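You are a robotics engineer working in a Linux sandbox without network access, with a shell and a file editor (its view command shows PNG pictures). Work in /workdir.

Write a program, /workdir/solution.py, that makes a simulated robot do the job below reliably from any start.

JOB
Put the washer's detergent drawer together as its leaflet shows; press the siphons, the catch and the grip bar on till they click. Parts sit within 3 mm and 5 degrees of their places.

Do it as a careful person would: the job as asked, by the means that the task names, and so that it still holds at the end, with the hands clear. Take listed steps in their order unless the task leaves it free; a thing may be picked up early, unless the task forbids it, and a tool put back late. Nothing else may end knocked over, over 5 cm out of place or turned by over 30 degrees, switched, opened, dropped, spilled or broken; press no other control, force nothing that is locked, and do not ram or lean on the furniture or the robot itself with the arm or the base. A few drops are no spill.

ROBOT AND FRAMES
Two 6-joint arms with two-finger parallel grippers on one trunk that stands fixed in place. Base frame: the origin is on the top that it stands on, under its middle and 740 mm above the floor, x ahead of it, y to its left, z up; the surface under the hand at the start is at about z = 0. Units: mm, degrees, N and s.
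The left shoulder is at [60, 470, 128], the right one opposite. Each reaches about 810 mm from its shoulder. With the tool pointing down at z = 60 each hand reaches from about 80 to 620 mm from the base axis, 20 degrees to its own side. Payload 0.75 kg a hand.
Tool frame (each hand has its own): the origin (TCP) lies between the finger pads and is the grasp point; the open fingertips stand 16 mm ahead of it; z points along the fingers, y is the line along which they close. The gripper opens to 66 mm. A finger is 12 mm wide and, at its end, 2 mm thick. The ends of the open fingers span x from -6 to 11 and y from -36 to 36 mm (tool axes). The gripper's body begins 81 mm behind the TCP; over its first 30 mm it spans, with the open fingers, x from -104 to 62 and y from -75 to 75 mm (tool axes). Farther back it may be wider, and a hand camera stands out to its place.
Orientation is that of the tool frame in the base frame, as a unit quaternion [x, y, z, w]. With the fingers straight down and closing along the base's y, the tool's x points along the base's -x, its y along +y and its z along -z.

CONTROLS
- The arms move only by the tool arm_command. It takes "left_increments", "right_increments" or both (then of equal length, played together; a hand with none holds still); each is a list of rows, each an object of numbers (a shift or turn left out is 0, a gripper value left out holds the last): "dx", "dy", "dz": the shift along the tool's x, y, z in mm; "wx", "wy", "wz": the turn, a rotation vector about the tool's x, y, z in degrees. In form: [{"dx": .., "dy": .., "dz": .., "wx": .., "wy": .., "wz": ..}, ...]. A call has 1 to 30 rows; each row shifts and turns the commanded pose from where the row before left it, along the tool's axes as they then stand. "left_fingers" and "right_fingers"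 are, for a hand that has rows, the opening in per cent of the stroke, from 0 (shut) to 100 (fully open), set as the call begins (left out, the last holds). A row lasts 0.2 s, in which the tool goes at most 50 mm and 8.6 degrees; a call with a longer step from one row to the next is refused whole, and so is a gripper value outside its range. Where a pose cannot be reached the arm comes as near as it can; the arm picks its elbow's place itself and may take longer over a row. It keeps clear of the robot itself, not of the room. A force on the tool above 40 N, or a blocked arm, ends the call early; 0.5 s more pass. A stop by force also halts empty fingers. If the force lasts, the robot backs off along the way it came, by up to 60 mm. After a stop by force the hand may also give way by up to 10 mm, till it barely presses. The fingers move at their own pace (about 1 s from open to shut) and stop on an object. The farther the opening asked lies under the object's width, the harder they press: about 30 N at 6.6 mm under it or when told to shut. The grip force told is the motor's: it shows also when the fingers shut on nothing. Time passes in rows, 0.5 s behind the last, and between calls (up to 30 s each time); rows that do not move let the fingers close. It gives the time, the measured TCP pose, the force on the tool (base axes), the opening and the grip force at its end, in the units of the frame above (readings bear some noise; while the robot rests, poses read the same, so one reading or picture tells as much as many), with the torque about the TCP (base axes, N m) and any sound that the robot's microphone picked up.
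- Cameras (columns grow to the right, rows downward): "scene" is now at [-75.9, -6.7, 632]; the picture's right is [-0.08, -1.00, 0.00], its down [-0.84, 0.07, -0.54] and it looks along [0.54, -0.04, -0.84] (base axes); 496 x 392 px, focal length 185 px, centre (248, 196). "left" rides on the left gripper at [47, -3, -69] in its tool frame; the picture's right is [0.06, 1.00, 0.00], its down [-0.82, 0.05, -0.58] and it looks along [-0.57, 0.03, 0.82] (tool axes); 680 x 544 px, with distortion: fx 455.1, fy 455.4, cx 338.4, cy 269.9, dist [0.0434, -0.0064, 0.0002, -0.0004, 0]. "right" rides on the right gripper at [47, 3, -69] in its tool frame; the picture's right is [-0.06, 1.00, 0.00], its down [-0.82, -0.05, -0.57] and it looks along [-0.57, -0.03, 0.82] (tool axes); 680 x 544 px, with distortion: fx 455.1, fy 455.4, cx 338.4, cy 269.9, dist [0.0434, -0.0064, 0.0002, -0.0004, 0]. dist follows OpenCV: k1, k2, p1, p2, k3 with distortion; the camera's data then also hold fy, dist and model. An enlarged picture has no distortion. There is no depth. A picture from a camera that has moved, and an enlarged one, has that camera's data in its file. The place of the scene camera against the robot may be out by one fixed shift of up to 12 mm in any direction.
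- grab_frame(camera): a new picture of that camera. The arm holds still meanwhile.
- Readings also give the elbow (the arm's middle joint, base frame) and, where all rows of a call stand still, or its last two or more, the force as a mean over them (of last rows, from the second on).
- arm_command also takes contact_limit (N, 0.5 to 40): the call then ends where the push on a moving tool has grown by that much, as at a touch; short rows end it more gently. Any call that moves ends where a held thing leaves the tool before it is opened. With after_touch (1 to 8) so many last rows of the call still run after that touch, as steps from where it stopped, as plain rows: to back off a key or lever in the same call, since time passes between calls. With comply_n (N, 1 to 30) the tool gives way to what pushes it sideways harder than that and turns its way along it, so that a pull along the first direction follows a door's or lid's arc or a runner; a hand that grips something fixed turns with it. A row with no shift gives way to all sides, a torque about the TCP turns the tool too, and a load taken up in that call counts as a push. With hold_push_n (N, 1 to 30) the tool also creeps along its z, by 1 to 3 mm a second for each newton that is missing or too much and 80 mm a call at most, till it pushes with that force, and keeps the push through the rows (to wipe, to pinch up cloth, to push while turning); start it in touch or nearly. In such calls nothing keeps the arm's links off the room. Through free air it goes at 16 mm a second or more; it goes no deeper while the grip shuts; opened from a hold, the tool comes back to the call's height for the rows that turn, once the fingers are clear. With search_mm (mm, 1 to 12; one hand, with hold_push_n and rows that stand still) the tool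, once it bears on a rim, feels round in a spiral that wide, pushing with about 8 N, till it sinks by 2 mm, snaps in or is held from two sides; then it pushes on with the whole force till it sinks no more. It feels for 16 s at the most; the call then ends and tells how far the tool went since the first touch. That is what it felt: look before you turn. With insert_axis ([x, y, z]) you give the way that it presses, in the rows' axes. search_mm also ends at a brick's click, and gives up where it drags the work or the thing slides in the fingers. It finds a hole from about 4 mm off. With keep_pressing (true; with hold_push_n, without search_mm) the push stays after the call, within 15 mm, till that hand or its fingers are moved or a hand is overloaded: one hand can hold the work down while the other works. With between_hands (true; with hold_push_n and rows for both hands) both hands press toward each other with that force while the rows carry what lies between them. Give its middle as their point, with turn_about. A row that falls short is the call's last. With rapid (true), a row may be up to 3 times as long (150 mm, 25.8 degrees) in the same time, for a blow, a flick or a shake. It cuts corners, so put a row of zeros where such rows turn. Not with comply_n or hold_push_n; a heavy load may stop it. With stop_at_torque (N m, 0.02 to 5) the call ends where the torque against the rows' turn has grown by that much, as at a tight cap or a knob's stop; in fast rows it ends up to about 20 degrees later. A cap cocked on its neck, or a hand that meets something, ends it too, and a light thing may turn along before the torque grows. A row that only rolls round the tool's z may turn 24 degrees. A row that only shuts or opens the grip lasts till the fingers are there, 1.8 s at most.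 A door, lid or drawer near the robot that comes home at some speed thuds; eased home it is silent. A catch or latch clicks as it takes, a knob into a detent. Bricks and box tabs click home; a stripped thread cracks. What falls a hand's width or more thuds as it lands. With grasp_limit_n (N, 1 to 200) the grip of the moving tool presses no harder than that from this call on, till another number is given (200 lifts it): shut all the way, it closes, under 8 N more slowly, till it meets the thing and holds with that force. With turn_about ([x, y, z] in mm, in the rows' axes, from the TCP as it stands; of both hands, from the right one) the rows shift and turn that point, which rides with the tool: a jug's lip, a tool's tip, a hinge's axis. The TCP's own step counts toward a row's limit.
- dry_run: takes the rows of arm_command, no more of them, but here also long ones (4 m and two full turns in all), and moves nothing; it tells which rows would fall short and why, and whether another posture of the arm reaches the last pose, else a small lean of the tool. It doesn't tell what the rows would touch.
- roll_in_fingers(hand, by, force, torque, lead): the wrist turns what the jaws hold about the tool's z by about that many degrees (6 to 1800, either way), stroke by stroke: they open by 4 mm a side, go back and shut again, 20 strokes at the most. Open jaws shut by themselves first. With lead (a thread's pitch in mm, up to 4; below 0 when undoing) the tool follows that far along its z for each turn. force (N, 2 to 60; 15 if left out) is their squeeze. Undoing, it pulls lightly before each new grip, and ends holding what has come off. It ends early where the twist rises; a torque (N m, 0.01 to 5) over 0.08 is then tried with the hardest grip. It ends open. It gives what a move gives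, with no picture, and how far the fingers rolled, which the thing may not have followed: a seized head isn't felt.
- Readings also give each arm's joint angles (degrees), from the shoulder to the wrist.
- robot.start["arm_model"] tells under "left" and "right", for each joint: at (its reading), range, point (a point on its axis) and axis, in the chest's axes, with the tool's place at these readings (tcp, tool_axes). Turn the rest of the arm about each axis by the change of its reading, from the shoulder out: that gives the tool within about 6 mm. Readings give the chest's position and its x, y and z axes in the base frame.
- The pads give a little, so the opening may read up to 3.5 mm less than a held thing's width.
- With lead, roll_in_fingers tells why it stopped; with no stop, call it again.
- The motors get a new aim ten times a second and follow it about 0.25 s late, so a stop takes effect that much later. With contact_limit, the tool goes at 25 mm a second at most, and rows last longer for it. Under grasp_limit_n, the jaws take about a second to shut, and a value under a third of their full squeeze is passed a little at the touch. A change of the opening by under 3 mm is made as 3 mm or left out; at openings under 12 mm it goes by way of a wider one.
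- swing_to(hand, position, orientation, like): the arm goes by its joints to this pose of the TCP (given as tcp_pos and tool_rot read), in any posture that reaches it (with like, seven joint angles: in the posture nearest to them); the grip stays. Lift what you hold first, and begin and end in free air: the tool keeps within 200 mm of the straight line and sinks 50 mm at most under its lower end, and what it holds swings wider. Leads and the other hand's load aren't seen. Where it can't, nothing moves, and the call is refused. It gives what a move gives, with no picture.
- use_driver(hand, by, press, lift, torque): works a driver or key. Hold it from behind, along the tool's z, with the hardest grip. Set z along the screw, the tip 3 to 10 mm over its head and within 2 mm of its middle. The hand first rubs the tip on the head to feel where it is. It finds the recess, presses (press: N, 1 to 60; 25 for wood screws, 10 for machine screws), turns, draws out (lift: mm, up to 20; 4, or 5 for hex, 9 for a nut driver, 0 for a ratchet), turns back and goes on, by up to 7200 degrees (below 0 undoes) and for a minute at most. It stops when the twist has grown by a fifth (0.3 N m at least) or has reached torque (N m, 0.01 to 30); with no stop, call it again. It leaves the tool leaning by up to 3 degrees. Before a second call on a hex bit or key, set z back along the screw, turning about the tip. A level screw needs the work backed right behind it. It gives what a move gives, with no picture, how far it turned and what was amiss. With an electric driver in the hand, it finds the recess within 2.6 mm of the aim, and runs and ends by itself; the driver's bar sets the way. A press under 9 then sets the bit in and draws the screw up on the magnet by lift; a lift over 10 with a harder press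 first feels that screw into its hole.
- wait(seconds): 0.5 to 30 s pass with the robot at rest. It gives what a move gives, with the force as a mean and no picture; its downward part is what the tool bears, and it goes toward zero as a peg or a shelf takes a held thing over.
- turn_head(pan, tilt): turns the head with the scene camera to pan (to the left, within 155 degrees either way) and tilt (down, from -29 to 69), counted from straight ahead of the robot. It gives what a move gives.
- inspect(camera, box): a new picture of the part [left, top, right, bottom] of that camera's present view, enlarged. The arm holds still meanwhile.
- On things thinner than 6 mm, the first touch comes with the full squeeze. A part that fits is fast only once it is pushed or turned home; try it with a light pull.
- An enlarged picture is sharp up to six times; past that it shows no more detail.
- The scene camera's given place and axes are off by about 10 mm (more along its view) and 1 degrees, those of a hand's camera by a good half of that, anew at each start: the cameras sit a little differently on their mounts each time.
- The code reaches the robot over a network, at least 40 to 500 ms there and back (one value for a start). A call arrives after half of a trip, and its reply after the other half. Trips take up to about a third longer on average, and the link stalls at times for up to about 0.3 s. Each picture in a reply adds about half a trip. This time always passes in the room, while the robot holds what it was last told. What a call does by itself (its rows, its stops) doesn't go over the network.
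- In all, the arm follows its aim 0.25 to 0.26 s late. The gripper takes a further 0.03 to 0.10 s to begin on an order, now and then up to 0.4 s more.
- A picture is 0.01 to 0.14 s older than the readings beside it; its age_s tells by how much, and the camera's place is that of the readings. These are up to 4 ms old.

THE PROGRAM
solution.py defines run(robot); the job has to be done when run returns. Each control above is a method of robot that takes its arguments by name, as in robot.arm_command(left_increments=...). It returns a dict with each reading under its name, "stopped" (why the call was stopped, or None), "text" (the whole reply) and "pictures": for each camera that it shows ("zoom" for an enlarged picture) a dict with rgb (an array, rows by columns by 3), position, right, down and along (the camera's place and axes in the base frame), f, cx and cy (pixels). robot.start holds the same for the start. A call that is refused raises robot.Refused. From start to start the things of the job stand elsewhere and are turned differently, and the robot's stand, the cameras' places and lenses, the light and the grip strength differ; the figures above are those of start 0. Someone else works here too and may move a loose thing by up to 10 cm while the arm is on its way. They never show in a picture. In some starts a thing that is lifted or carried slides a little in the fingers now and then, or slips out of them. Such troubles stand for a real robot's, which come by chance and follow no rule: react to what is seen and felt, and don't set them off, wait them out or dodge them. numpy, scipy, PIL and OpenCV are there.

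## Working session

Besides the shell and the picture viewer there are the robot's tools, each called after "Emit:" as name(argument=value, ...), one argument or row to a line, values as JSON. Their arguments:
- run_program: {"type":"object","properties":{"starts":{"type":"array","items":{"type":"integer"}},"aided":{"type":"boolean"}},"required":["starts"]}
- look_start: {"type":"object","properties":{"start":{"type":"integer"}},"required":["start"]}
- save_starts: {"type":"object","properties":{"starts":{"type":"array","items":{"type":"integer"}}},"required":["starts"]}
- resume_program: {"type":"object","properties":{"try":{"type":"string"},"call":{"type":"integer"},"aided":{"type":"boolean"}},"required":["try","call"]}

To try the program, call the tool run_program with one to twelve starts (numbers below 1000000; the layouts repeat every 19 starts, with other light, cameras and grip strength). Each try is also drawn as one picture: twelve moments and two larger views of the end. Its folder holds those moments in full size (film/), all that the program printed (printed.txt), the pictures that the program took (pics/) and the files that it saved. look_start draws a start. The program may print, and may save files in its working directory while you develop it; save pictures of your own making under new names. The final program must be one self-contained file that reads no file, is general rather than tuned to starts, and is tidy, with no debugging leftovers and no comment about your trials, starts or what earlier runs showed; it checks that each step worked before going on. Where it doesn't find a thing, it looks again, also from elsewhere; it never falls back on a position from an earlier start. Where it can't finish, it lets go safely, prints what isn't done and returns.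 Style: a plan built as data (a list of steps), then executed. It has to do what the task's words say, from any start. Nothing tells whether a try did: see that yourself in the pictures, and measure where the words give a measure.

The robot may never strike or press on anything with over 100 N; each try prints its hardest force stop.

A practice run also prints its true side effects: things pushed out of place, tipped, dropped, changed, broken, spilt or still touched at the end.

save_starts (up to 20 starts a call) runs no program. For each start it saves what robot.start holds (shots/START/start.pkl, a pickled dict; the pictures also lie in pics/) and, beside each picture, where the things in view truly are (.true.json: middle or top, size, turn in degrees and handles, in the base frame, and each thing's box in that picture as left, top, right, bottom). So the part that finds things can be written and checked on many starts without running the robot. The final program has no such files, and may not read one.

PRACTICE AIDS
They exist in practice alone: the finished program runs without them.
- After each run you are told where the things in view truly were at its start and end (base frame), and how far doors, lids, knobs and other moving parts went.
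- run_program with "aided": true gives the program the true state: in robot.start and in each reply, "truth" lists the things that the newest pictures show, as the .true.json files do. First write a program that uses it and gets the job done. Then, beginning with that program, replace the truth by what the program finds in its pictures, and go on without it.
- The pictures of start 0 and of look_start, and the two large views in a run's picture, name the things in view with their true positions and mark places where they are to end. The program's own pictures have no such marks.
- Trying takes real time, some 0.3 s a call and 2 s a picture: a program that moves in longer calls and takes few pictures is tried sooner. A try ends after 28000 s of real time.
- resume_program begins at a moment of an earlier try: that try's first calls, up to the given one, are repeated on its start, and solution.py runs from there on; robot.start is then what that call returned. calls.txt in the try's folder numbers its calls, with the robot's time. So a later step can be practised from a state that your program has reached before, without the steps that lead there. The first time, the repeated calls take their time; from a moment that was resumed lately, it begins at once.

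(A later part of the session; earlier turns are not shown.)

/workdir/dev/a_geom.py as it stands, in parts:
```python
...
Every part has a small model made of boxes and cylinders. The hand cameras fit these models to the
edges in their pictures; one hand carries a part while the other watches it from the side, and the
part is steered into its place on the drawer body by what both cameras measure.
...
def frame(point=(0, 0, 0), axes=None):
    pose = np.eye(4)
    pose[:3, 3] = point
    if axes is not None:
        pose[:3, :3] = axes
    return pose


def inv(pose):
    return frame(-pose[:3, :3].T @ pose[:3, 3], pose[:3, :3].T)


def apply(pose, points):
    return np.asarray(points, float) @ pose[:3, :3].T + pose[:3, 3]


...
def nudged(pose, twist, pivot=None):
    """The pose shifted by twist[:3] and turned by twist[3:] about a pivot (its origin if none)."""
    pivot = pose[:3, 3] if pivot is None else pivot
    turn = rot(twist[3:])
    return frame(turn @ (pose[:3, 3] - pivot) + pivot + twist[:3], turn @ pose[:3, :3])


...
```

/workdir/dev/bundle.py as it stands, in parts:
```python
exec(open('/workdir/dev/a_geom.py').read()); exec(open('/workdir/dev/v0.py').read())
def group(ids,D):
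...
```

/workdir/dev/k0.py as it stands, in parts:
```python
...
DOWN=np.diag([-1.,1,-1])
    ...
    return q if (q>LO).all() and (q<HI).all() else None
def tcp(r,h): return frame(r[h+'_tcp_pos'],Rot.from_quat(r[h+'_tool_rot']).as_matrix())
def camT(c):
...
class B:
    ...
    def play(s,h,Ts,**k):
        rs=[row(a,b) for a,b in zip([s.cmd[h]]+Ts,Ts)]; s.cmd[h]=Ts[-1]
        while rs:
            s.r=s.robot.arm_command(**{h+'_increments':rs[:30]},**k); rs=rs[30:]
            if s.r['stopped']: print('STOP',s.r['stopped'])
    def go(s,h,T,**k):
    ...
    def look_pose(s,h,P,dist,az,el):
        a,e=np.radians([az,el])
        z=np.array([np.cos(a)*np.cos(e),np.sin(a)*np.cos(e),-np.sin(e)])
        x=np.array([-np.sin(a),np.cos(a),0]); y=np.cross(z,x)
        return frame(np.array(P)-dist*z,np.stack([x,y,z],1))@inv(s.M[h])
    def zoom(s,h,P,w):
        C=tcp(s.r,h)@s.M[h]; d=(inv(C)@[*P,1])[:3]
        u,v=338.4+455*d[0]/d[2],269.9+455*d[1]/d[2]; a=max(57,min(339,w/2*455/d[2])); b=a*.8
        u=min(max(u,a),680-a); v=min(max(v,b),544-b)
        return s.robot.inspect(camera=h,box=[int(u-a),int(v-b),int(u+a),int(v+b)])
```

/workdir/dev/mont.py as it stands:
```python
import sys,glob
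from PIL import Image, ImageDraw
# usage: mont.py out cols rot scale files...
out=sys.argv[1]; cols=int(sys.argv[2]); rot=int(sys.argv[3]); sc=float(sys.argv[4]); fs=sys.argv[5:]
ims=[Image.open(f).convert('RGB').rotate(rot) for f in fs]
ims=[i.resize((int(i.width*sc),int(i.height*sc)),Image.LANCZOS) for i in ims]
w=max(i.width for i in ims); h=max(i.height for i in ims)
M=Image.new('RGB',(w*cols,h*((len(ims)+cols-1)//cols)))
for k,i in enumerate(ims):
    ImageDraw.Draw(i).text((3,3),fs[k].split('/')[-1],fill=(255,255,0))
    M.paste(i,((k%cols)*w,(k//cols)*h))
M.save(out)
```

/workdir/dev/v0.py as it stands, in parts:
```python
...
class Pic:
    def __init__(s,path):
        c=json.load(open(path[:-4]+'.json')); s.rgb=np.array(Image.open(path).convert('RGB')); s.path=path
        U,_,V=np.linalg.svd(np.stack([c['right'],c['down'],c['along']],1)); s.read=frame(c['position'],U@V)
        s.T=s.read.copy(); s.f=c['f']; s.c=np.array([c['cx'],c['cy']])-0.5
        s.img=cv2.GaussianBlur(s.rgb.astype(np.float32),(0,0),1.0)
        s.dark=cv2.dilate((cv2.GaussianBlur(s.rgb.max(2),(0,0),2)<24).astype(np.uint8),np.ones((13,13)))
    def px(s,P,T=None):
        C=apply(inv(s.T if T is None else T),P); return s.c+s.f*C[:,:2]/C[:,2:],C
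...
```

```bash
cd /workdir; d=$(ls -d runs/* | tail -1); ls $d/pics/*zoom.png; python3 - <<E
import glob,numpy as np
from PIL import Image
fs=sorted(glob.glob('$d/pics/*zoom.png'))
M=Image.new('RGB',(2040,1090))
for k,i in enumerate([0,2,4,1,3,6]):
    a=np.array(Image.open(fs[i]).convert('RGB').rotate(180))/255.
    M.paste(Image.fromarray((a**.55*255).astype('uint8')),(k%3*680,k//3*545))
M.save('/tmp/m.png')
M=Image.new('RGB',(2040,545))
for k,i in enumerate([7,9,11]):
    a=np.array(Image.open(fs[i]).convert('RGB').rotate(180))/255.
    M.paste(Image.fromarray((a**.55*255).astype('uint8')),(k%3*680,k//3*545))
M.save('/tmp/m2.png')
E
```

```text
runs/008_start1/pics/006_zoom.png
runs/008_start1/pics/007_zoom.png
runs/008_start1/pics/010_zoom.png
runs/008_start1/pics/011_zoom.png
runs/008_start1/pics/014_zoom.png
runs/008_start1/pics/015_zoom.png
runs/008_start1/pics/019_zoom.png
runs/008_start1/pics/026_zoom.png
runs/008_start1/pics/029_zoom.png
runs/008_start1/pics/033_zoom.png
runs/008_start1/pics/036_zoom.png
runs/008_start1/pics/040_zoom.png
runs/008_start1/pics/043_zoom.png
```

View /tmp/m.png

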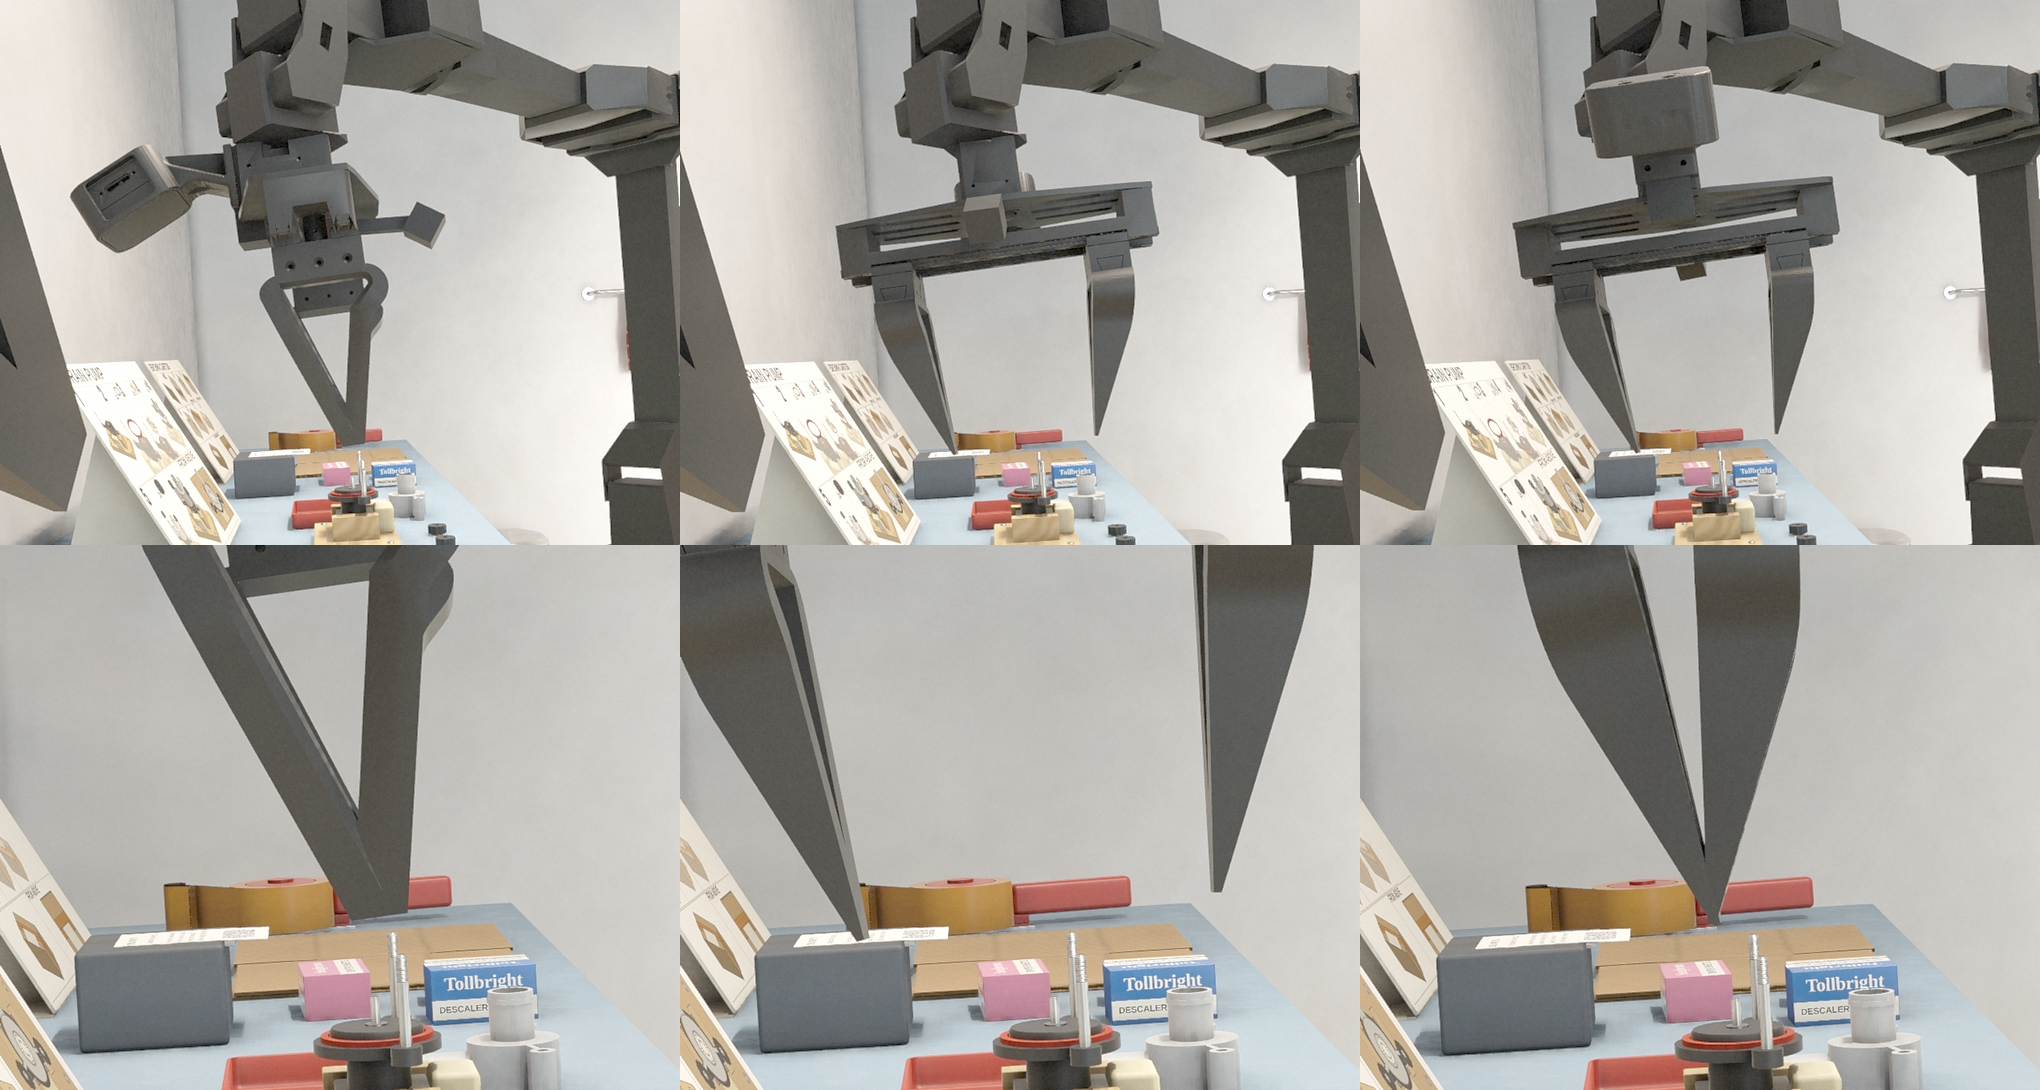

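View /tmp/m2.png

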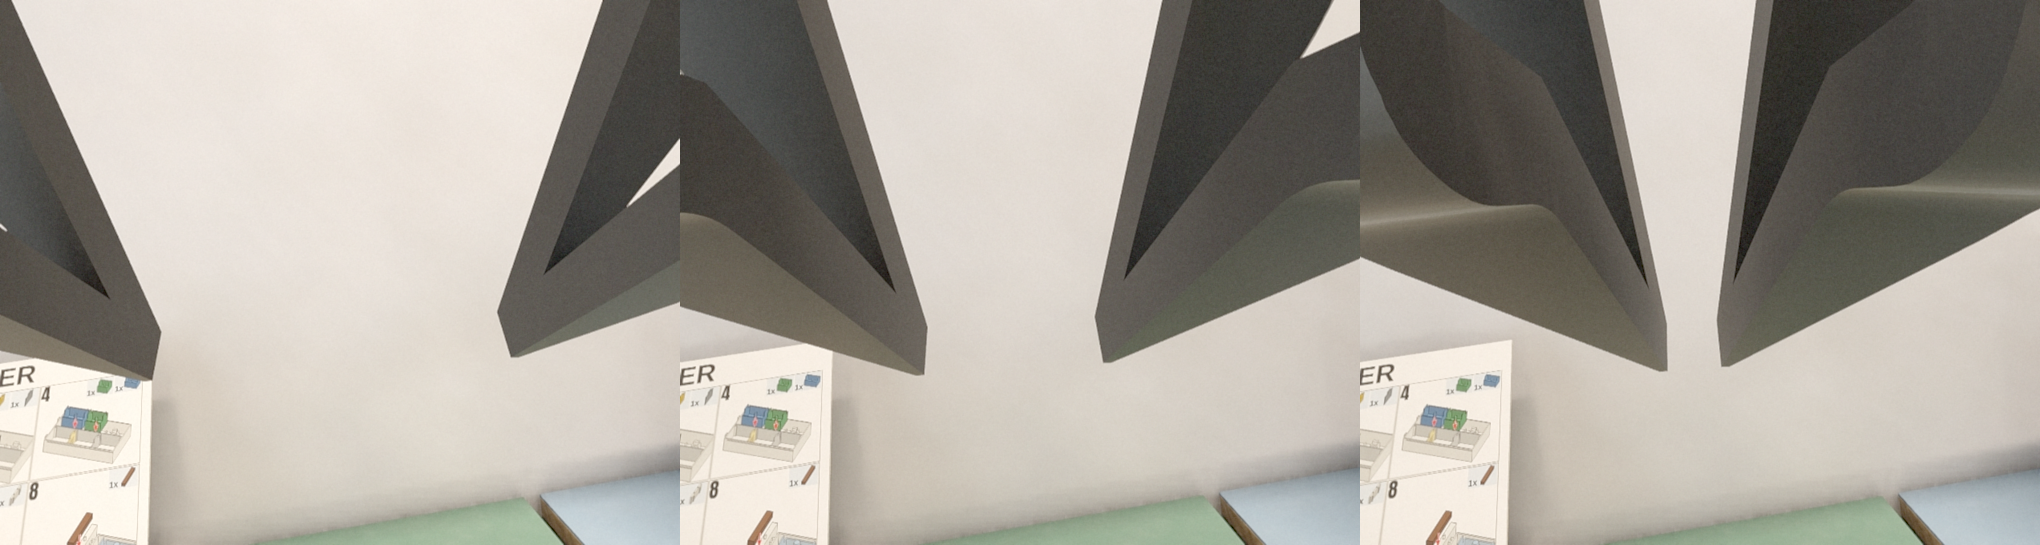

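```bash
cd /workdir; cat > /tmp/t.py <<'E'
exec(open('/workdir/dev/a_geom.py').read()); exec(open('/workdir/dev/v0.py').read())
import pickle
from scipy.optimize import least_squares
from scipy.ndimage import map_coordinates,distance_transform_edt as edt
def mountT(d,h):
    c=d['pictures'][h]; U,_,V=np.linalg.svd(np.stack([c['right'],c['down'],c['along']],1))
    return inv(frame(d[h+'_tcp_pos'],Rotation.from_quat(d[h+'_tool_rot']).as_matrix()))@frame(c['position'],U@V)
d=pickle.load(open('shots/1/start.pkl','rb')); M=mountT(d,'right')
pics=[Pic(f'runs/008_start1/pics/{i:03d}_zoom.png') for i in (26,29,33,36,40,43)]; gaps=[65.9,49.9,33,20,9.9,4]
def sdf(rgb,th):
    m=cv2.GaussianBlur(rgb.max(2),(0,0),1)<th; return edt(~m)-edt(m)+np.where(m,.5,-.5)
for p in pics: p.sd=sdf(p.rgb,100)
def poly(v,g,s):
    w0,sx,si,so,t0,g0=v; L=45; y=g/2+g0
    A=[2.5-w0-sx*L,y+si*L,16-L];B=[2.5-w0,y,16];C=[2.5+w0,y,16];D=[2.5+w0,y+t0,16];E=[2.5+w0+sx*L,y+t0+so*L,16-L]
    P=np.array([A,B,C,D,E])*[1,s,1]
    return np.concatenate([P[i]+np.linspace(.1,.9,n)[:,None]*(P[i+1]-P[i]) for i,n in enumerate((12,8,2,12))])
def res(x):
    T=nudged(M,x[6:12]); r=[]
    for p,g in zip(pics,gaps):
        for s in (1,-1):
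            uv,_=p.px(poly(x[:6],g,s),T); ok=(uv>1).all(1)&(uv<[678,542]).all(1)
            r.append(map_coordinates(p.sd,uv.T[::-1],order=1,mode='nearest')*ok)
    return np.r_[np.concatenate(r),x[9:12]/.5]
x=np.r_[5.5,.33,.08,.42,1.5,0,np.zeros(6)]
for fs in (20,5,1,.5):
    o=least_squares(res,x,loss='soft_l1',f_scale=fs); x=o.x
np.set_printoptions(precision=3); print(x,np.abs(o.fun).mean(),pics[0].f,pics[0].c)
np.set_printoptions(precision=2)
v=x[:6]
for k in range(19):
    d=pickle.load(open(f'shots/{k}/start.pkl','rb')); out=[]
    for h in ('left','right'):
        M=mountT(d,h); c=d['pictures'][h]; K=np.array([[c['f'],0,c['cx']],[0,c['fy'],c['cy']],[0,0,1]])
        rgb=cv2.undistort(c['rgb'],K,np.array(c['dist'])); sd=sdf(rgb,50)
        def res(x):
            C=apply(inv(nudged(M,x)),np.concatenate([poly(v,66,s) for s in (1,-1)])); uv=C[:,:2]/C[:,2:]*c['f']+[c['cx']-.5,c['cy']-.5]
            ok=(uv>1).all(1)&(uv<[678,542]).all(1)
            return np.r_[map_coordinates(sd,uv.T[::-1],order=1,mode='nearest')*ok,x[3:]/.5]
        y=np.zeros(6)
        for fs in (10,3,1,.5): o=least_squares(res,y,loss='cauchy',f_scale=fs); y=o.x
        out+=[y,round(np.median(np.abs(o.fun)),2)]
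    print(k,*out)
E
python3 /tmp/t.py
```

```text
[ 4.935  0.282  0.091  0.391  1.394  0.159 -0.371 -1.838  7.304  0.153 -3.26   0.449] 0.4211890991288264 463.0 [337.6 270.1]
0 [ 4.68  3.27  3.59  0.25 -3.67 -0.35] 0.44 [ 7.75 -0.14  1.15 -0.39 -2.91  0.27] 0.2
1 [ 6.47  3.46  2.27 -0.01 -3.05 -0.22] 0.26 [-3.   -4.15  3.42 -1.65 -0.   -0.17] 0.88
2 [ 9.16  3.34 -0.74 -0.12 -3.53 -0.03] 0.21 [ 3.89  1.4   7.36  0.16 -2.91 -0.32] 0.19
3 [ 0.61  2.25  3.16  0.24 -3.02 -0.15] 0.43 [ 4.81 -2.73  5.22 -0.7  -2.88  0.55] 0.38
4 [ 8.11 -0.36  6.61 -0.01 -3.06 -0.08] 0.38 [ 8.23  2.34  1.14  0.16 -0.6  -0.84] 1.56
5 [-1.13 -0.4   0.84 -0.66 -1.88 -0.07] 0.41 [ 6.62  2.74 -5.12 -0.29 -3.28 -0.05] 0.24
6 [ 7.02  1.41 10.14  0.25 -3.05 -0.09] 0.27 [ 0.23 -5.58  2.81 -0.03 -2.89  0.08] 0.4
7 [-6.48 -1.98  6.    0.75 -3.22  0.49] 0.38 [ 7.39 26.62  1.21  7.5  -8.31 11.4 ] 1.62
8 [ 0.18 -4.98  7.47  0.48 -3.59  0.58] 0.35 [ 9.    9.   -8.61  1.83 -2.27  4.48] 0.82
9 [ 6.41 -6.26  0.16  0.2  -3.08 -0.01] 0.36 [ 8.36  0.27 -1.26 -0.33 -2.39 -0.05] 0.24
10 [-1.93  1.43  8.48 -0.13 -3.83  0.21] 0.43 [-2.31 -1.63 16.4   0.56 -5.31 -2.81] 0.31
11 [ 2.94 -1.95  0.89 -0.16 -2.06  0.05] 0.39 [-1.32 -0.94  5.09  0.3  -3.12 -0.01] 0.22
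12 [-1.13  2.11  5.14 -0.32 -3.1   0.31] 0.47 [-1.7  -2.98  3.1   0.17 -2.66 -0.11] 0.33
13 [-1.51 -3.86  3.22 -0.25 -2.05 -0.04] 0.47 [ 7.29  1.17  8.44 -0.76 -3.45 -2.75] 0.28
14 [ 0.69  4.73  8.24 -0.14 -3.21  0.06] 0.25 [ 5.33  4.75  0.6  -0.07 -2.63  0.05] 0.29
15 [ 6.61  2.38  4.04  0.21 -2.73 -0.52] 0.28 [-1.   -0.36 15.62  0.08 -4.01  0.32] 0.2
16 [ 6.17  2.86  1.17  0.52 -2.77 -0.13] 0.46 [ 9.35  4.01 12.96  0.44 -2.79  0.38] 0.2
17 [ 6.11  2.73 -3.34 -1.18 -2.46  0.68] 0.29 [ 0.37  0.01 13.   -0.13 -2.98 -2.82] 0.28
18 [-2.1   4.55  7.    0.02 -3.05 -0.25] 0.25 [ 3.04 -7.41  0.03 -0.02 -3.1   0.31] 0.3
```

```bash
cd /workdir; cat dev/k0.py > solution.py; cat >> solution.py <<'E'
import pickle
def run(robot):
    b=B(robot); log=[]
    park={'left':frame([250,400,300],DOWN),'right':frame([250,-400,300],DOWN)}
    b.go('right',park['right'])
    for h,s in (('left',1),('right',-1)):
        for P,dist,az,el in [((370,20,40),380,-45,55),((370,20,40),330,0,60),((370,20,40),330,-90,50),((370,20,40),300,-125,60),((370,60,40),300,30,70),
              ((440,330,10),440,0,65),((440,330,10),420,-60,62),((440,330,10),400,55,60),((220,100,10),400,-70,70)]:
            T=b.look_pose(h,(P[0],s*P[1],P[2]),dist,s*az,el)
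            if not b.go(h,T): continue
            b.play(h,[b.cmd[h]]*2)
            c=robot.inspect(camera=h,box=[0,0,680,544])['pictures']['zoom']
            log.append((h,{k:v for k,v in c.items() if k!='rgb'},{k:v for k,v in b.r.items() if k not in('pictures','text')},b.cmd[h]))
        b.go(h,park[h])
    pickle.dump(log,open('log.pkl','wb'))
E
```

```text
(no output)
```

Emit:
run_program(
  starts=[0,1,2,3,4,5,7,9,10,12,15,18],
)

```text
start 0: the program ran to its end; ended at 97 s after 57 calls; force stops 0; side effects: none; picture: runs/009_start0/film.png
truly, at the start (base frame, mm): long divider middle [251.0, 0.0, 33.0], turned -90.0 degrees; short divider middle [259.0, 310.0, 40.0], turned -90.0 degrees; liquid flap middle [319.0, 310.0, 40.0], turned -90.0 degrees; softener cup middle [343.0, -392.0, 39.0], turned -58.0 degrees; bleach cup middle [400.0, -258.0, 39.0], turned -94.0 degrees; front panel middle [449.0, 239.0, 46.0], turned -90.0 degrees; softener siphon middle [427.0, -345.0, 22.0], turned -104.0 degrees; bleach siphon middle [529.0, -379.0, 22.0], turned 24.0 degrees; release catch middle [233.0, -298.0, 18.0], turned 58.0 degrees; grip bar middle [419.0, 287.0, 17.0], turned -104.0 degrees; drawer body middle [389.0, 3.0, 37.0], turned -90.0 degrees; detergent drawer board middle [379.0, 10.0, 12.0], turned -90.0 degrees; detergent drawer leaflet middle [649.0, 10.0, 133.0], turned -90.0 degrees
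truly, at the end (base frame, mm): long divider middle [251.0, 0.0, 33.0], turned -90.0 degrees; short divider middle [259.0, 310.0, 40.0], turned -90.0 degrees; liquid flap middle [319.0, 310.0, 40.0], turned -90.0 degrees; softener cup middle [343.0, -392.0, 39.0], turned -58.0 degrees; bleach cup middle [400.0, -258.0, 39.0], turned -94.0 degrees; front panel middle [449.0, 239.0, 46.0], turned -90.0 degrees; softener siphon middle [427.0, -345.0, 22.0], turned -104.0 degrees; bleach siphon middle [529.0, -379.0, 22.0], turned 24.0 degrees; release catch middle [233.0, -298.0, 18.0], turned 58.0 degrees; grip bar middle [419.0, 287.0, 17.0], turned -104.0 degrees

start 1: the program ran to its end; ended at 97 s after 57 calls; force stops 0; side effects: none; picture: runs/009_start1/film.png
truly, at the start (base frame, mm): long divider middle [251.0, 0.0, 33.0], turned -90.0 degrees; short divider middle [259.0, 310.0, 40.0], turned -90.0 degrees; liquid flap middle [319.0, 310.0, 40.0], turned -90.0 degrees; softener cup middle [555.0, -363.0, 38.0], turned -173.0 degrees; bleach cup middle [384.0, -230.0, 39.0], turned -90.0 degrees; front panel middle [411.0, 398.0, 46.0], turned 93.0 degrees; softener siphon middle [437.0, -467.0, 13.0], turned 87.0 degrees; bleach siphon middle [461.0, -405.0, 16.0], turned -38.0 degrees; release catch middle [323.0, -272.0, 18.0], turned 178.0 degrees; grip bar middle [555.0, 291.0, 15.0], turned -104.0 degrees; drawer body middle [389.0, 4.0, 37.0], turned -90.0 degrees; detergent drawer board middle [379.0, 10.0, 12.0], turned -90.0 degrees; detergent drawer leaflet middle [649.0, 10.0, 133.0], turned -90.0 degrees
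truly, at the end (base frame, mm): long divider middle [251.0, 0.0, 33.0], turned -90.0 degrees; short divider middle [259.0, 310.0, 40.0], turned -90.0 degrees; liquid flap middle [319.0, 310.0, 40.0], turned -90.0 degrees; softener cup middle [555.0, -363.0, 38.0], turned -173.0 degrees; bleach cup middle [384.0, -230.0, 39.0], turned -90.0 degrees; front panel middle [411.0, 398.0, 46.0], turned 93.0 degrees; softener siphon middle [437.0, -467.0, 13.0], turned 87.0 degrees; bleach siphon middle [461.0, -405.0, 16.0], turned -38.0 degrees; release catch middle [323.0, -272.0, 18.0], turned 178.0 degrees; grip bar middle [555.0, 291.0, 15.0], turned -104.0 degrees

start 2: the program ran to its end; ended at 84 s after 57 calls; force stops 0; side effects: none; picture: runs/009_start2/film.png
truly, at the start (base frame, mm): long divider middle [251.0, 0.0, 33.0], turned -90.0 degrees; short divider middle [259.0, 310.0, 40.0], turned -90.0 degrees; liquid flap middle [319.0, 310.0, 40.0], turned -90.0 degrees; softener cup middle [357.0, -397.0, 39.0], turned 151.0 degrees; bleach cup middle [384.0, -230.0, 39.0], turned -90.0 degrees; front panel middle [432.0, 262.0, 46.0], turned -72.0 degrees; softener siphon middle [479.0, -253.0, 22.0], turned -71.0 degrees; bleach siphon middle [505.0, -376.0, 22.0], turned -70.0 degrees; release catch middle [175.0, -49.0, 9.0], turned -143.0 degrees; grip bar middle [494.0, 388.0, 17.0], turned 158.0 degrees; drawer body middle [389.0, 3.0, 37.0], turned -90.0 degrees; detergent drawer board middle [379.0, 10.0, 12.0], turned -90.0 degrees; detergent drawer leaflet middle [649.0, 10.0, 133.0], turned -90.0 degrees
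truly, at the end (base frame, mm): long divider middle [251.0, 0.0, 33.0], turned -90.0 degrees; short divider middle [259.0, 310.0, 40.0], turned -90.0 degrees; liquid flap middle [319.0, 310.0, 40.0], turned -90.0 degrees; softener cup middle [357.0, -397.0, 39.0], turned 151.0 degrees; bleach cup middle [384.0, -230.0, 39.0], turned -90.0 degrees; front panel middle [432.0, 262.0, 46.0], turned -72.0 degrees; softener siphon middle [479.0, -253.0, 22.0], turned -71.0 degrees; bleach siphon middle [505.0, -376.0, 22.0], turned -70.0 degrees; release catch middle [175.0, -49.0, 9.0], turned -143.0 degrees; grip bar middle [494.0, 388.0, 17.0], turned 158.0 degrees

start 3: the program ran to its end; ended at 98 s after 57 calls; force stops 0; side effects: none; picture: runs/009_start3/film.png
truly, at the start (base frame, mm): long divider middle [251.0, -50.0, 33.0], turned -90.0 degrees; short divider middle [259.0, 260.0, 40.0], turned -90.0 degrees; liquid flap middle [319.0, 260.0, 40.0], turned -90.0 degrees; softener cup middle [507.0, -341.0, 39.0], turned 90.0 degrees; bleach cup middle [390.0, -324.0, 39.0], turned 177.0 degrees; front panel middle [422.0, 219.0, 46.0], turned 160.0 degrees; softener siphon middle [399.0, -467.0, 16.0], turned -101.0 degrees; bleach siphon middle [353.0, -420.0, 22.0], turned 27.0 degrees; release catch middle [210.0, 36.0, 18.0], turned 35.0 degrees; grip bar middle [389.0, 355.0, 17.0], turned -161.0 degrees; drawer body middle [389.0, -47.0, 37.0], turned -90.0 degrees; detergent drawer board middle [379.0, -40.0, 12.0], turned -90.0 degrees; detergent drawer leaflet middle [649.0, -40.0, 133.0], turned -90.0 degrees
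truly, at the end (base frame, mm): long divider middle [251.0, -50.0, 33.0], turned -90.0 degrees; short divider middle [259.0, 260.0, 40.0], turned -90.0 degrees; liquid flap middle [319.0, 260.0, 40.0], turned -90.0 degrees; softener cup middle [507.0, -341.0, 39.0], turned 90.0 degrees; bleach cup middle [390.0, -324.0, 39.0], turned 177.0 degrees; front panel middle [422.0, 219.0, 46.0], turned 160.0 degrees; softener siphon middle [399.0, -467.0, 16.0], turned -101.0 degrees; bleach siphon middle [353.0, -420.0, 22.0], turned 27.0 degrees; release catch middle [210.0, 36.0, 18.0], turned 35.0 degrees; grip bar middle [389.0, 355.0, 17.0], turned -161.0 degrees

start 4: the program ran to its end; ended at 87 s after 57 calls; force stops 0; side effects: none; picture: runs/009_start4/film.png
truly, at the start (base frame, mm): long divider middle [251.0, 0.0, 33.0], turned -90.0 degrees; short divider middle [259.0, 310.0, 40.0], turned -90.0 degrees; liquid flap middle [319.0, 310.0, 40.0], turned -90.0 degrees; softener cup middle [559.0, -272.0, 37.0], turned -114.0 degrees; bleach cup middle [383.0, -258.0, 39.0], turned 91.0 degrees; front panel middle [518.0, 249.0, 46.0], turned 1.0 degrees; softener siphon middle [345.0, -418.0, 13.0], turned -142.0 degrees; bleach siphon middle [598.0, -374.0, 13.0], turned 153.0 degrees; release catch middle [180.0, -120.0, 13.0], turned -114.0 degrees; grip bar middle [408.0, 299.0, 17.0], turned 21.0 degrees; drawer body middle [389.0, 4.0, 37.0], turned -90.0 degrees; detergent drawer board middle [379.0, 10.0, 12.0], turned -90.0 degrees; detergent drawer leaflet middle [649.0, 10.0, 133.0], turned -90.0 degrees
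truly, at the end (base frame, mm): long divider middle [251.0, 0.0, 33.0], turned -90.0 degrees; short divider middle [259.0, 310.0, 40.0], turned -90.0 degrees; liquid flap middle [319.0, 310.0, 40.0], turned -90.0 degrees; softener cup middle [559.0, -272.0, 37.0], turned -114.0 degrees; bleach cup middle [383.0, -258.0, 39.0], turned 91.0 degrees; front panel middle [518.0, 249.0, 46.0], turned 1.0 degrees; softener siphon middle [345.0, -418.0, 13.0], turned -142.0 degrees; bleach siphon middle [598.0, -374.0, 13.0], turned 153.0 degrees; release catch middle [180.0, -120.0, 13.0], turned -114.0 degrees; grip bar middle [408.0, 299.0, 17.0], turned 21.0 degrees

start 5: the program ran to its end; ended at 109 s after 57 calls; force stops 0; side effects: none; picture: runs/009_start5/film.png
truly, at the start (base frame, mm): long divider middle [251.0, 0.0, 33.0], turned -90.0 degrees; short divider middle [259.0, 310.0, 40.0], turned -90.0 degrees; liquid flap middle [319.0, 310.0, 40.0], turned -90.0 degrees; softener cup middle [477.0, -269.0, 39.0], turned 30.0 degrees; bleach cup middle [353.0, -413.0, 36.0], turned -2.0 degrees; front panel middle [456.0, 416.0, 46.0], turned -137.0 degrees; softener siphon middle [535.0, -365.0, 22.0], turned 101.0 degrees; bleach siphon middle [352.0, -310.0, 22.0], turned -109.0 degrees; release catch middle [303.0, -282.0, 18.0], turned 32.0 degrees; grip bar middle [532.0, 289.0, 17.0], turned 155.0 degrees; drawer body middle [389.0, 4.0, 37.0], turned -90.0 degrees; detergent drawer board middle [379.0, 10.0, 12.0], turned -90.0 degrees; detergent drawer leaflet middle [649.0, 10.0, 133.0], turned -90.0 degrees
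truly, at the end (base frame, mm): long divider middle [251.0, 0.0, 33.0], turned -90.0 degrees; short divider middle [259.0, 310.0, 40.0], turned -90.0 degrees; liquid flap middle [319.0, 310.0, 40.0], turned -90.0 degrees; softener cup middle [477.0, -269.0, 39.0], turned 30.0 degrees; bleach cup middle [353.0, -413.0, 36.0], turned -2.0 degrees; front panel middle [456.0, 416.0, 46.0], turned -137.0 degrees; softener siphon middle [535.0, -365.0, 22.0], turned 101.0 degrees; bleach siphon middle [352.0, -310.0, 22.0], turned -109.0 degrees; release catch middle [303.0, -282.0, 18.0], turned 32.0 degrees; grip bar middle [532.0, 289.0, 17.0], turned 155.0 degrees

start 7: the program ran to its end; ended at 88 s after 57 calls; force stops 0; side effects: none; picture: runs/009_start7/film.png
truly, at the start (base frame, mm): long divider middle [201.0, 0.0, 33.0], turned -90.0 degrees; short divider middle [209.0, 310.0, 40.0], turned -90.0 degrees; liquid flap middle [269.0, 310.0, 40.0], turned -90.0 degrees; softener cup middle [424.0, -230.0, 39.0], turned -90.0 degrees; bleach cup middle [342.0, -271.0, 39.0], turned -163.0 degrees; front panel middle [306.0, 406.0, 46.0], turned 107.0 degrees; softener siphon middle [324.0, -416.0, 16.0], turned -66.0 degrees; bleach siphon middle [457.0, -381.0, 22.0], turned -30.0 degrees; drawer body middle [339.0, 4.0, 37.0], turned -90.0 degrees; detergent drawer board middle [329.0, 10.0, 12.0], turned -90.0 degrees; detergent drawer leaflet middle [602.0, 37.0, 133.0], turned -90.0 degrees
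truly, at the end (base frame, mm): long divider middle [201.0, 0.0, 33.0], turned -90.0 degrees; short divider middle [209.0, 310.0, 40.0], turned -90.0 degrees; liquid flap middle [269.0, 310.0, 40.0], turned -90.0 degrees; softener cup middle [424.0, -230.0, 39.0], turned -90.0 degrees; bleach cup middle [342.0, -271.0, 39.0], turned -163.0 degrees; front panel middle [306.0, 406.0, 46.0], turned 107.0 degrees; softener siphon middle [324.0, -416.0, 16.0], turned -66.0 degrees; bleach siphon middle [457.0, -381.0, 22.0], turned -30.0 degrees; release catch middle [166.0, -5.0, 18.0], turned 119.0 degrees

start 9: the program ran to its end; ended at 85 s after 57 calls; force stops 0; side effects: none; picture: runs/009_start9/film.png
truly, at the start (base frame, mm): long divider middle [251.0, 0.0, 33.0], turned -90.0 degrees; short divider middle [259.0, 310.0, 40.0], turned -90.0 degrees; liquid flap middle [319.0, 310.0, 40.0], turned -90.0 degrees; softener cup middle [531.0, -259.0, 39.0], turned 162.0 degrees; bleach cup middle [370.0, -218.0, 39.0], turned 89.0 degrees; front panel middle [386.0, 352.0, 46.0], turned 163.0 degrees; softener siphon middle [386.0, -279.0, 22.0], turned -101.0 degrees; bleach siphon middle [446.0, -373.0, 22.0], turned 175.0 degrees; release catch middle [216.0, -187.0, 17.0], turned 51.0 degrees; drawer body middle [389.0, 4.0, 37.0], turned -90.0 degrees; detergent drawer board middle [379.0, 10.0, 12.0], turned -90.0 degrees; detergent drawer leaflet middle [649.0, 10.0, 133.0], turned -90.0 degrees
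truly, at the end (base frame, mm): long divider middle [251.0, 0.0, 33.0], turned -90.0 degrees; short divider middle [259.0, 310.0, 40.0], turned -90.0 degrees; liquid flap middle [319.0, 310.0, 40.0], turned -90.0 degrees; softener cup middle [531.0, -259.0, 39.0], turned 162.0 degrees; bleach cup middle [370.0, -218.0, 39.0], turned 89.0 degrees; front panel middle [386.0, 352.0, 46.0], turned 163.0 degrees; softener siphon middle [386.0, -279.0, 22.0], turned -101.0 degrees; bleach siphon middle [446.0, -373.0, 22.0], turned 175.0 degrees; release catch middle [216.0, -187.0, 17.0], turned 51.0 degrees

start 10: the program ran to its end; ended at 91 s after 57 calls; force stops 0; side effects: none; picture: runs/009_start10/film.png
truly, at the start (base frame, mm): long divider middle [251.0, 0.0, 33.0], turned -90.0 degrees; short divider middle [259.0, 310.0, 40.0], turned -90.0 degrees; liquid flap middle [319.0, 310.0, 40.0], turned -90.0 degrees; softener cup middle [559.0, -280.0, 37.0], turned 33.0 degrees; bleach cup middle [364.0, -397.0, 39.0], turned -54.0 degrees; front panel middle [461.0, 403.0, 46.0], turned -161.0 degrees; softener siphon middle [382.0, -258.0, 22.0], turned -32.0 degrees; bleach siphon middle [448.0, -415.0, 15.0], turned -103.0 degrees; release catch middle [193.0, 64.0, 9.0], turned -137.0 degrees; grip bar middle [371.0, 339.0, 17.0], turned -156.0 degrees; drawer body middle [389.0, 3.0, 37.0], turned -90.0 degrees; detergent drawer board middle [379.0, 10.0, 12.0], turned -90.0 degrees; detergent drawer leaflet middle [649.0, 10.0, 133.0], turned -90.0 degrees
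truly, at the end (base frame, mm): long divider middle [251.0, 0.0, 33.0], turned -90.0 degrees; short divider middle [259.0, 310.0, 40.0], turned -90.0 degrees; liquid flap middle [319.0, 310.0, 40.0], turned -90.0 degrees; softener cup middle [559.0, -280.0, 37.0], turned 33.0 degrees; bleach cup middle [364.0, -397.0, 39.0], turned -54.0 degrees; front panel middle [461.0, 403.0, 46.0], turned -161.0 degrees; softener siphon middle [382.0, -258.0, 22.0], turned -32.0 degrees; bleach siphon middle [448.0, -415.0, 15.0], turned -103.0 degrees; release catch middle [193.0, 64.0, 9.0], turned -137.0 degrees; grip bar middle [371.0, 339.0, 17.0], turned -156.0 degrees

start 12: the program crashed; ended at 2 s after 1 calls; force stops 0; side effects: none; picture: runs/009_start12/film.png
truly, at the start (base frame, mm): long divider middle [251.0, 0.0, 33.0], turned -90.0 degrees; short divider middle [259.0, 310.0, 40.0], turned -90.0 degrees; liquid flap middle [319.0, 310.0, 40.0], turned -90.0 degrees; softener cup middle [371.0, -414.0, 36.0], turned 180.0 degrees; bleach cup middle [384.0, -230.0, 39.0], turned -90.0 degrees; front panel middle [476.0, 262.0, 46.0], turned -91.0 degrees; softener siphon middle [350.0, -327.0, 22.0], turned -13.0 degrees; bleach siphon middle [540.0, -230.0, 21.0], turned 30.0 degrees; release catch middle [194.0, -128.0, 12.0], turned 26.0 degrees; grip bar middle [538.0, 331.0, 17.0], turned 124.0 degrees; drawer body middle [389.0, 3.0, 37.0], turned -90.0 degrees; detergent drawer board middle [379.0, 10.0, 12.0], turned -90.0 degrees; detergent drawer leaflet middle [649.0, 10.0, 133.0], turned -90.0 degrees
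truly, at the end (base frame, mm): long divider middle [251.0, 0.0, 33.0], turned -90.0 degrees; short divider middle [259.0, 310.0, 40.0], turned -90.0 degrees; liquid flap middle [319.0, 310.0, 40.0], turned -90.0 degrees; softener cup middle [371.0, -414.0, 36.0], turned 180.0 degrees; bleach cup middle [384.0, -230.0, 39.0], turned -90.0 degrees; front panel middle [476.0, 262.0, 46.0], turned -91.0 degrees; softener siphon middle [350.0, -327.0, 22.0], turned -13.0 degrees; bleach siphon middle [540.0, -230.0, 21.0], turned 30.0 degrees; release catch middle [194.0, -128.0, 12.0], turned 26.0 degrees; grip bar middle [538.0, 331.0, 17.0], turned 124.0 degrees; drawer body middle [389.0, 3.0, 37.0], turned -90.0 degrees; detergent drawer board middle [379.0, 10.0, 12.0], turned -90.0 degrees; detergent drawer leaflet middle [649.0, 10.0, 133.0], turned -90.0 degrees
Traceback (most recent call last):
  File "solution.py", line 72, in run
    if not b.go(h,T): continue
           ~~~~^^^^^
  File "solution.py", line 49, in go
    Ts=[fk(h,q0+(q1-q0)*i/n) for i in range(n+1)]
                 ~~^~~
TypeError: unsupported operand type(s) for -: 'float' and 'NoneType'

start 15: the program ran to its end; ended at 99 s after 57 calls; force stops 0; side effects: none; picture: runs/009_start15/film.png
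truly, at the start (base frame, mm): long divider middle [251.0, 0.0, 33.0], turned -90.0 degrees; short divider middle [259.0, 310.0, 40.0], turned -90.0 degrees; liquid flap middle [319.0, 310.0, 40.0], turned -90.0 degrees; softener cup middle [474.0, -230.0, 39.0], turned -90.0 degrees; bleach cup middle [351.0, -241.0, 39.0], turned 74.0 degrees; front panel middle [388.0, 466.0, 13.0], turned -103.0 degrees; softener siphon middle [427.0, -345.0, 22.0], turned -140.0 degrees; bleach siphon middle [510.0, -405.0, 16.0], turned -64.0 degrees; release catch middle [180.0, -119.0, 9.0], turned 144.0 degrees; grip bar middle [508.0, 302.0, 17.0], turned 71.0 degrees; drawer body middle [389.0, 3.0, 37.0], turned -90.0 degrees; detergent drawer board middle [379.0, 10.0, 12.0], turned -90.0 degrees; detergent drawer leaflet middle [649.0, 10.0, 133.0], turned -90.0 degrees
truly, at the end (base frame, mm): long divider middle [251.0, 0.0, 33.0], turned -90.0 degrees; short divider middle [259.0, 310.0, 40.0], turned -90.0 degrees; liquid flap middle [319.0, 310.0, 40.0], turned -90.0 degrees; softener cup middle [474.0, -230.0, 39.0], turned -90.0 degrees; bleach cup middle [351.0, -241.0, 39.0], turned 74.0 degrees; front panel middle [388.0, 466.0, 13.0], turned -103.0 degrees; softener siphon middle [427.0, -345.0, 22.0], turned -140.0 degrees; bleach siphon middle [510.0, -405.0, 16.0], turned -64.0 degrees; release catch middle [180.0, -119.0, 9.0], turned 144.0 degrees; grip bar middle [508.0, 302.0, 17.0], turned 71.0 degrees

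start 18: the program ran to its end; ended at 88 s after 57 calls; force stops 0; side effects: none; picture: runs/009_start18/film.png
truly, at the start (base frame, mm): long divider middle [251.0, 0.0, 33.0], turned -90.0 degrees; short divider middle [259.0, 310.0, 40.0], turned -90.0 degrees; liquid flap middle [319.0, 310.0, 40.0], turned -90.0 degrees; softener cup middle [507.0, -408.0, 38.0], turned -39.0 degrees; bleach cup middle [485.0, -226.0, 39.0], turned -130.0 degrees; front panel middle [595.0, 320.0, 11.0], turned -102.0 degrees; softener siphon middle [403.0, -250.0, 22.0], turned -120.0 degrees; bleach siphon middle [368.0, -341.0, 22.0], turned -95.0 degrees; grip bar middle [372.0, 352.0, 17.0], turned 19.0 degrees; drawer body middle [389.0, 4.0, 37.0], turned -90.0 degrees; detergent drawer board middle [379.0, 10.0, 12.0], turned -90.0 degrees; detergent drawer leaflet middle [649.0, 10.0, 133.0], turned -90.0 degrees
truly, at the end (base frame, mm): long divider middle [251.0, 0.0, 33.0], turned -90.0 degrees; short divider middle [259.0, 310.0, 40.0], turned -90.0 degrees; liquid flap middle [319.0, 310.0, 40.0], turned -90.0 degrees; softener cup middle [507.0, -408.0, 38.0], turned -39.0 degrees; bleach cup middle [485.0, -226.0, 39.0], turned -130.0 degrees; front panel middle [595.0, 320.0, 11.0], turned -102.0 degrees; softener siphon middle [403.0, -250.0, 22.0], turned -120.0 degrees; bleach siphon middle [368.0, -341.0, 22.0], turned -95.0 degrees; release catch middle [158.0, -36.0, 9.0], turned 49.0 degrees; grip bar middle [372.0, 352.0, 17.0], turned 19.0 degrees
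```

```bash
cd /workdir; ls runs; ls -la --time-style=full-iso runs/*/log.pkl
```

```text
002_start0
003_start0
004_start0
005_start0
006_start0
007_start0
008_start1
009_start0
009_start1
009_start10
009_start12
009_start15
009_start18
009_start2
009_start3
009_start4
009_start5
009_start7
009_start9
-rw-r--r-- 1 agent agent 29814 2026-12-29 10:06:51.913347900 +0000 runs/009_start0/log.pkl
-rw-r--r-- 1 agent agent 29814 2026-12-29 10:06:33.958848682 +0000 runs/009_start1/log.pkl
-rw-r--r-- 1 agent agent 29814 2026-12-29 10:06:40.079165065 +0000 runs/009_start10/log.pkl
-rw-r--r-- 1 agent agent 29814 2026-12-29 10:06:43.263935815 +0000 runs/009_start15/log.pkl
-rw-r--r-- 1 agent agent 29112 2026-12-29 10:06:31.122448789 +0000 runs/009_start18/log.pkl
-rw-r--r-- 1 agent agent 29814 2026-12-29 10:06:46.738849149 +0000 runs/009_start2/log.pkl
-rw-r--r-- 1 agent agent 29814 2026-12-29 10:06:52.374849355 +0000 runs/009_start3/log.pkl
-rw-r--r-- 1 agent agent 29814 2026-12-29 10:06:48.218823040 +0000 runs/009_start4/log.pkl
-rw-r--r-- 1 agent agent 29112 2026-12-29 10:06:48.257803308 +0000 runs/009_start5/log.pkl
-rw-r--r-- 1 agent agent 29112 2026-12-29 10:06:40.264834914 +0000 runs/009_start7/log.pkl
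-rw-r--r-- 1 agent agent 29112 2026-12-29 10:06:30.100882670 +0000 runs/009_start9/log.pkl
```

```bash
cd /workdir; python3 - <<'E'
import pickle
for k in (12,3,10):
    d=pickle.load(open(f'shots/{k}/start.pkl','rb')); print(d['left_joint angles'],d['left_tool_rot'],d['right_joint angles'])
E
f=""; for s in 15 18 1 4; do a=($(ls runs/009_start$s/pics/*zoom.png)); n=${#a[@]}; f="$f ${a[5]} ${a[6]} ${a[$((n-4))]} ${a[$((n-1))]}"; done; python3 dev/mont.py /tmp/m.png 4 180 0.72 $f
```

```text
[56.0, 48.7, 0.0, 15.2, 0.0, 118.7, 55.9] [0.0, 1.0, 0.018, -0.012] [49.7, 4.7, 0.0, 72.6, 0.0, 103.4, 49.6]
[62.1, 34.9, 0.0, 28.8, 0.0, 117.0, 62.0] [0.001, 1.0, 0.006, -0.003] [37.1, -7.3, 0.0, 88.2, 0.0, 99.6, 37.0]
[52.1, 20.7, 0.0, 54.2, 0.0, 106.0, 52.1] [0.0, 1.0, 0.005, -0.004] [39.2, 1.9, 0.0, 80.1, 0.0, 98.5, 38.9]
```

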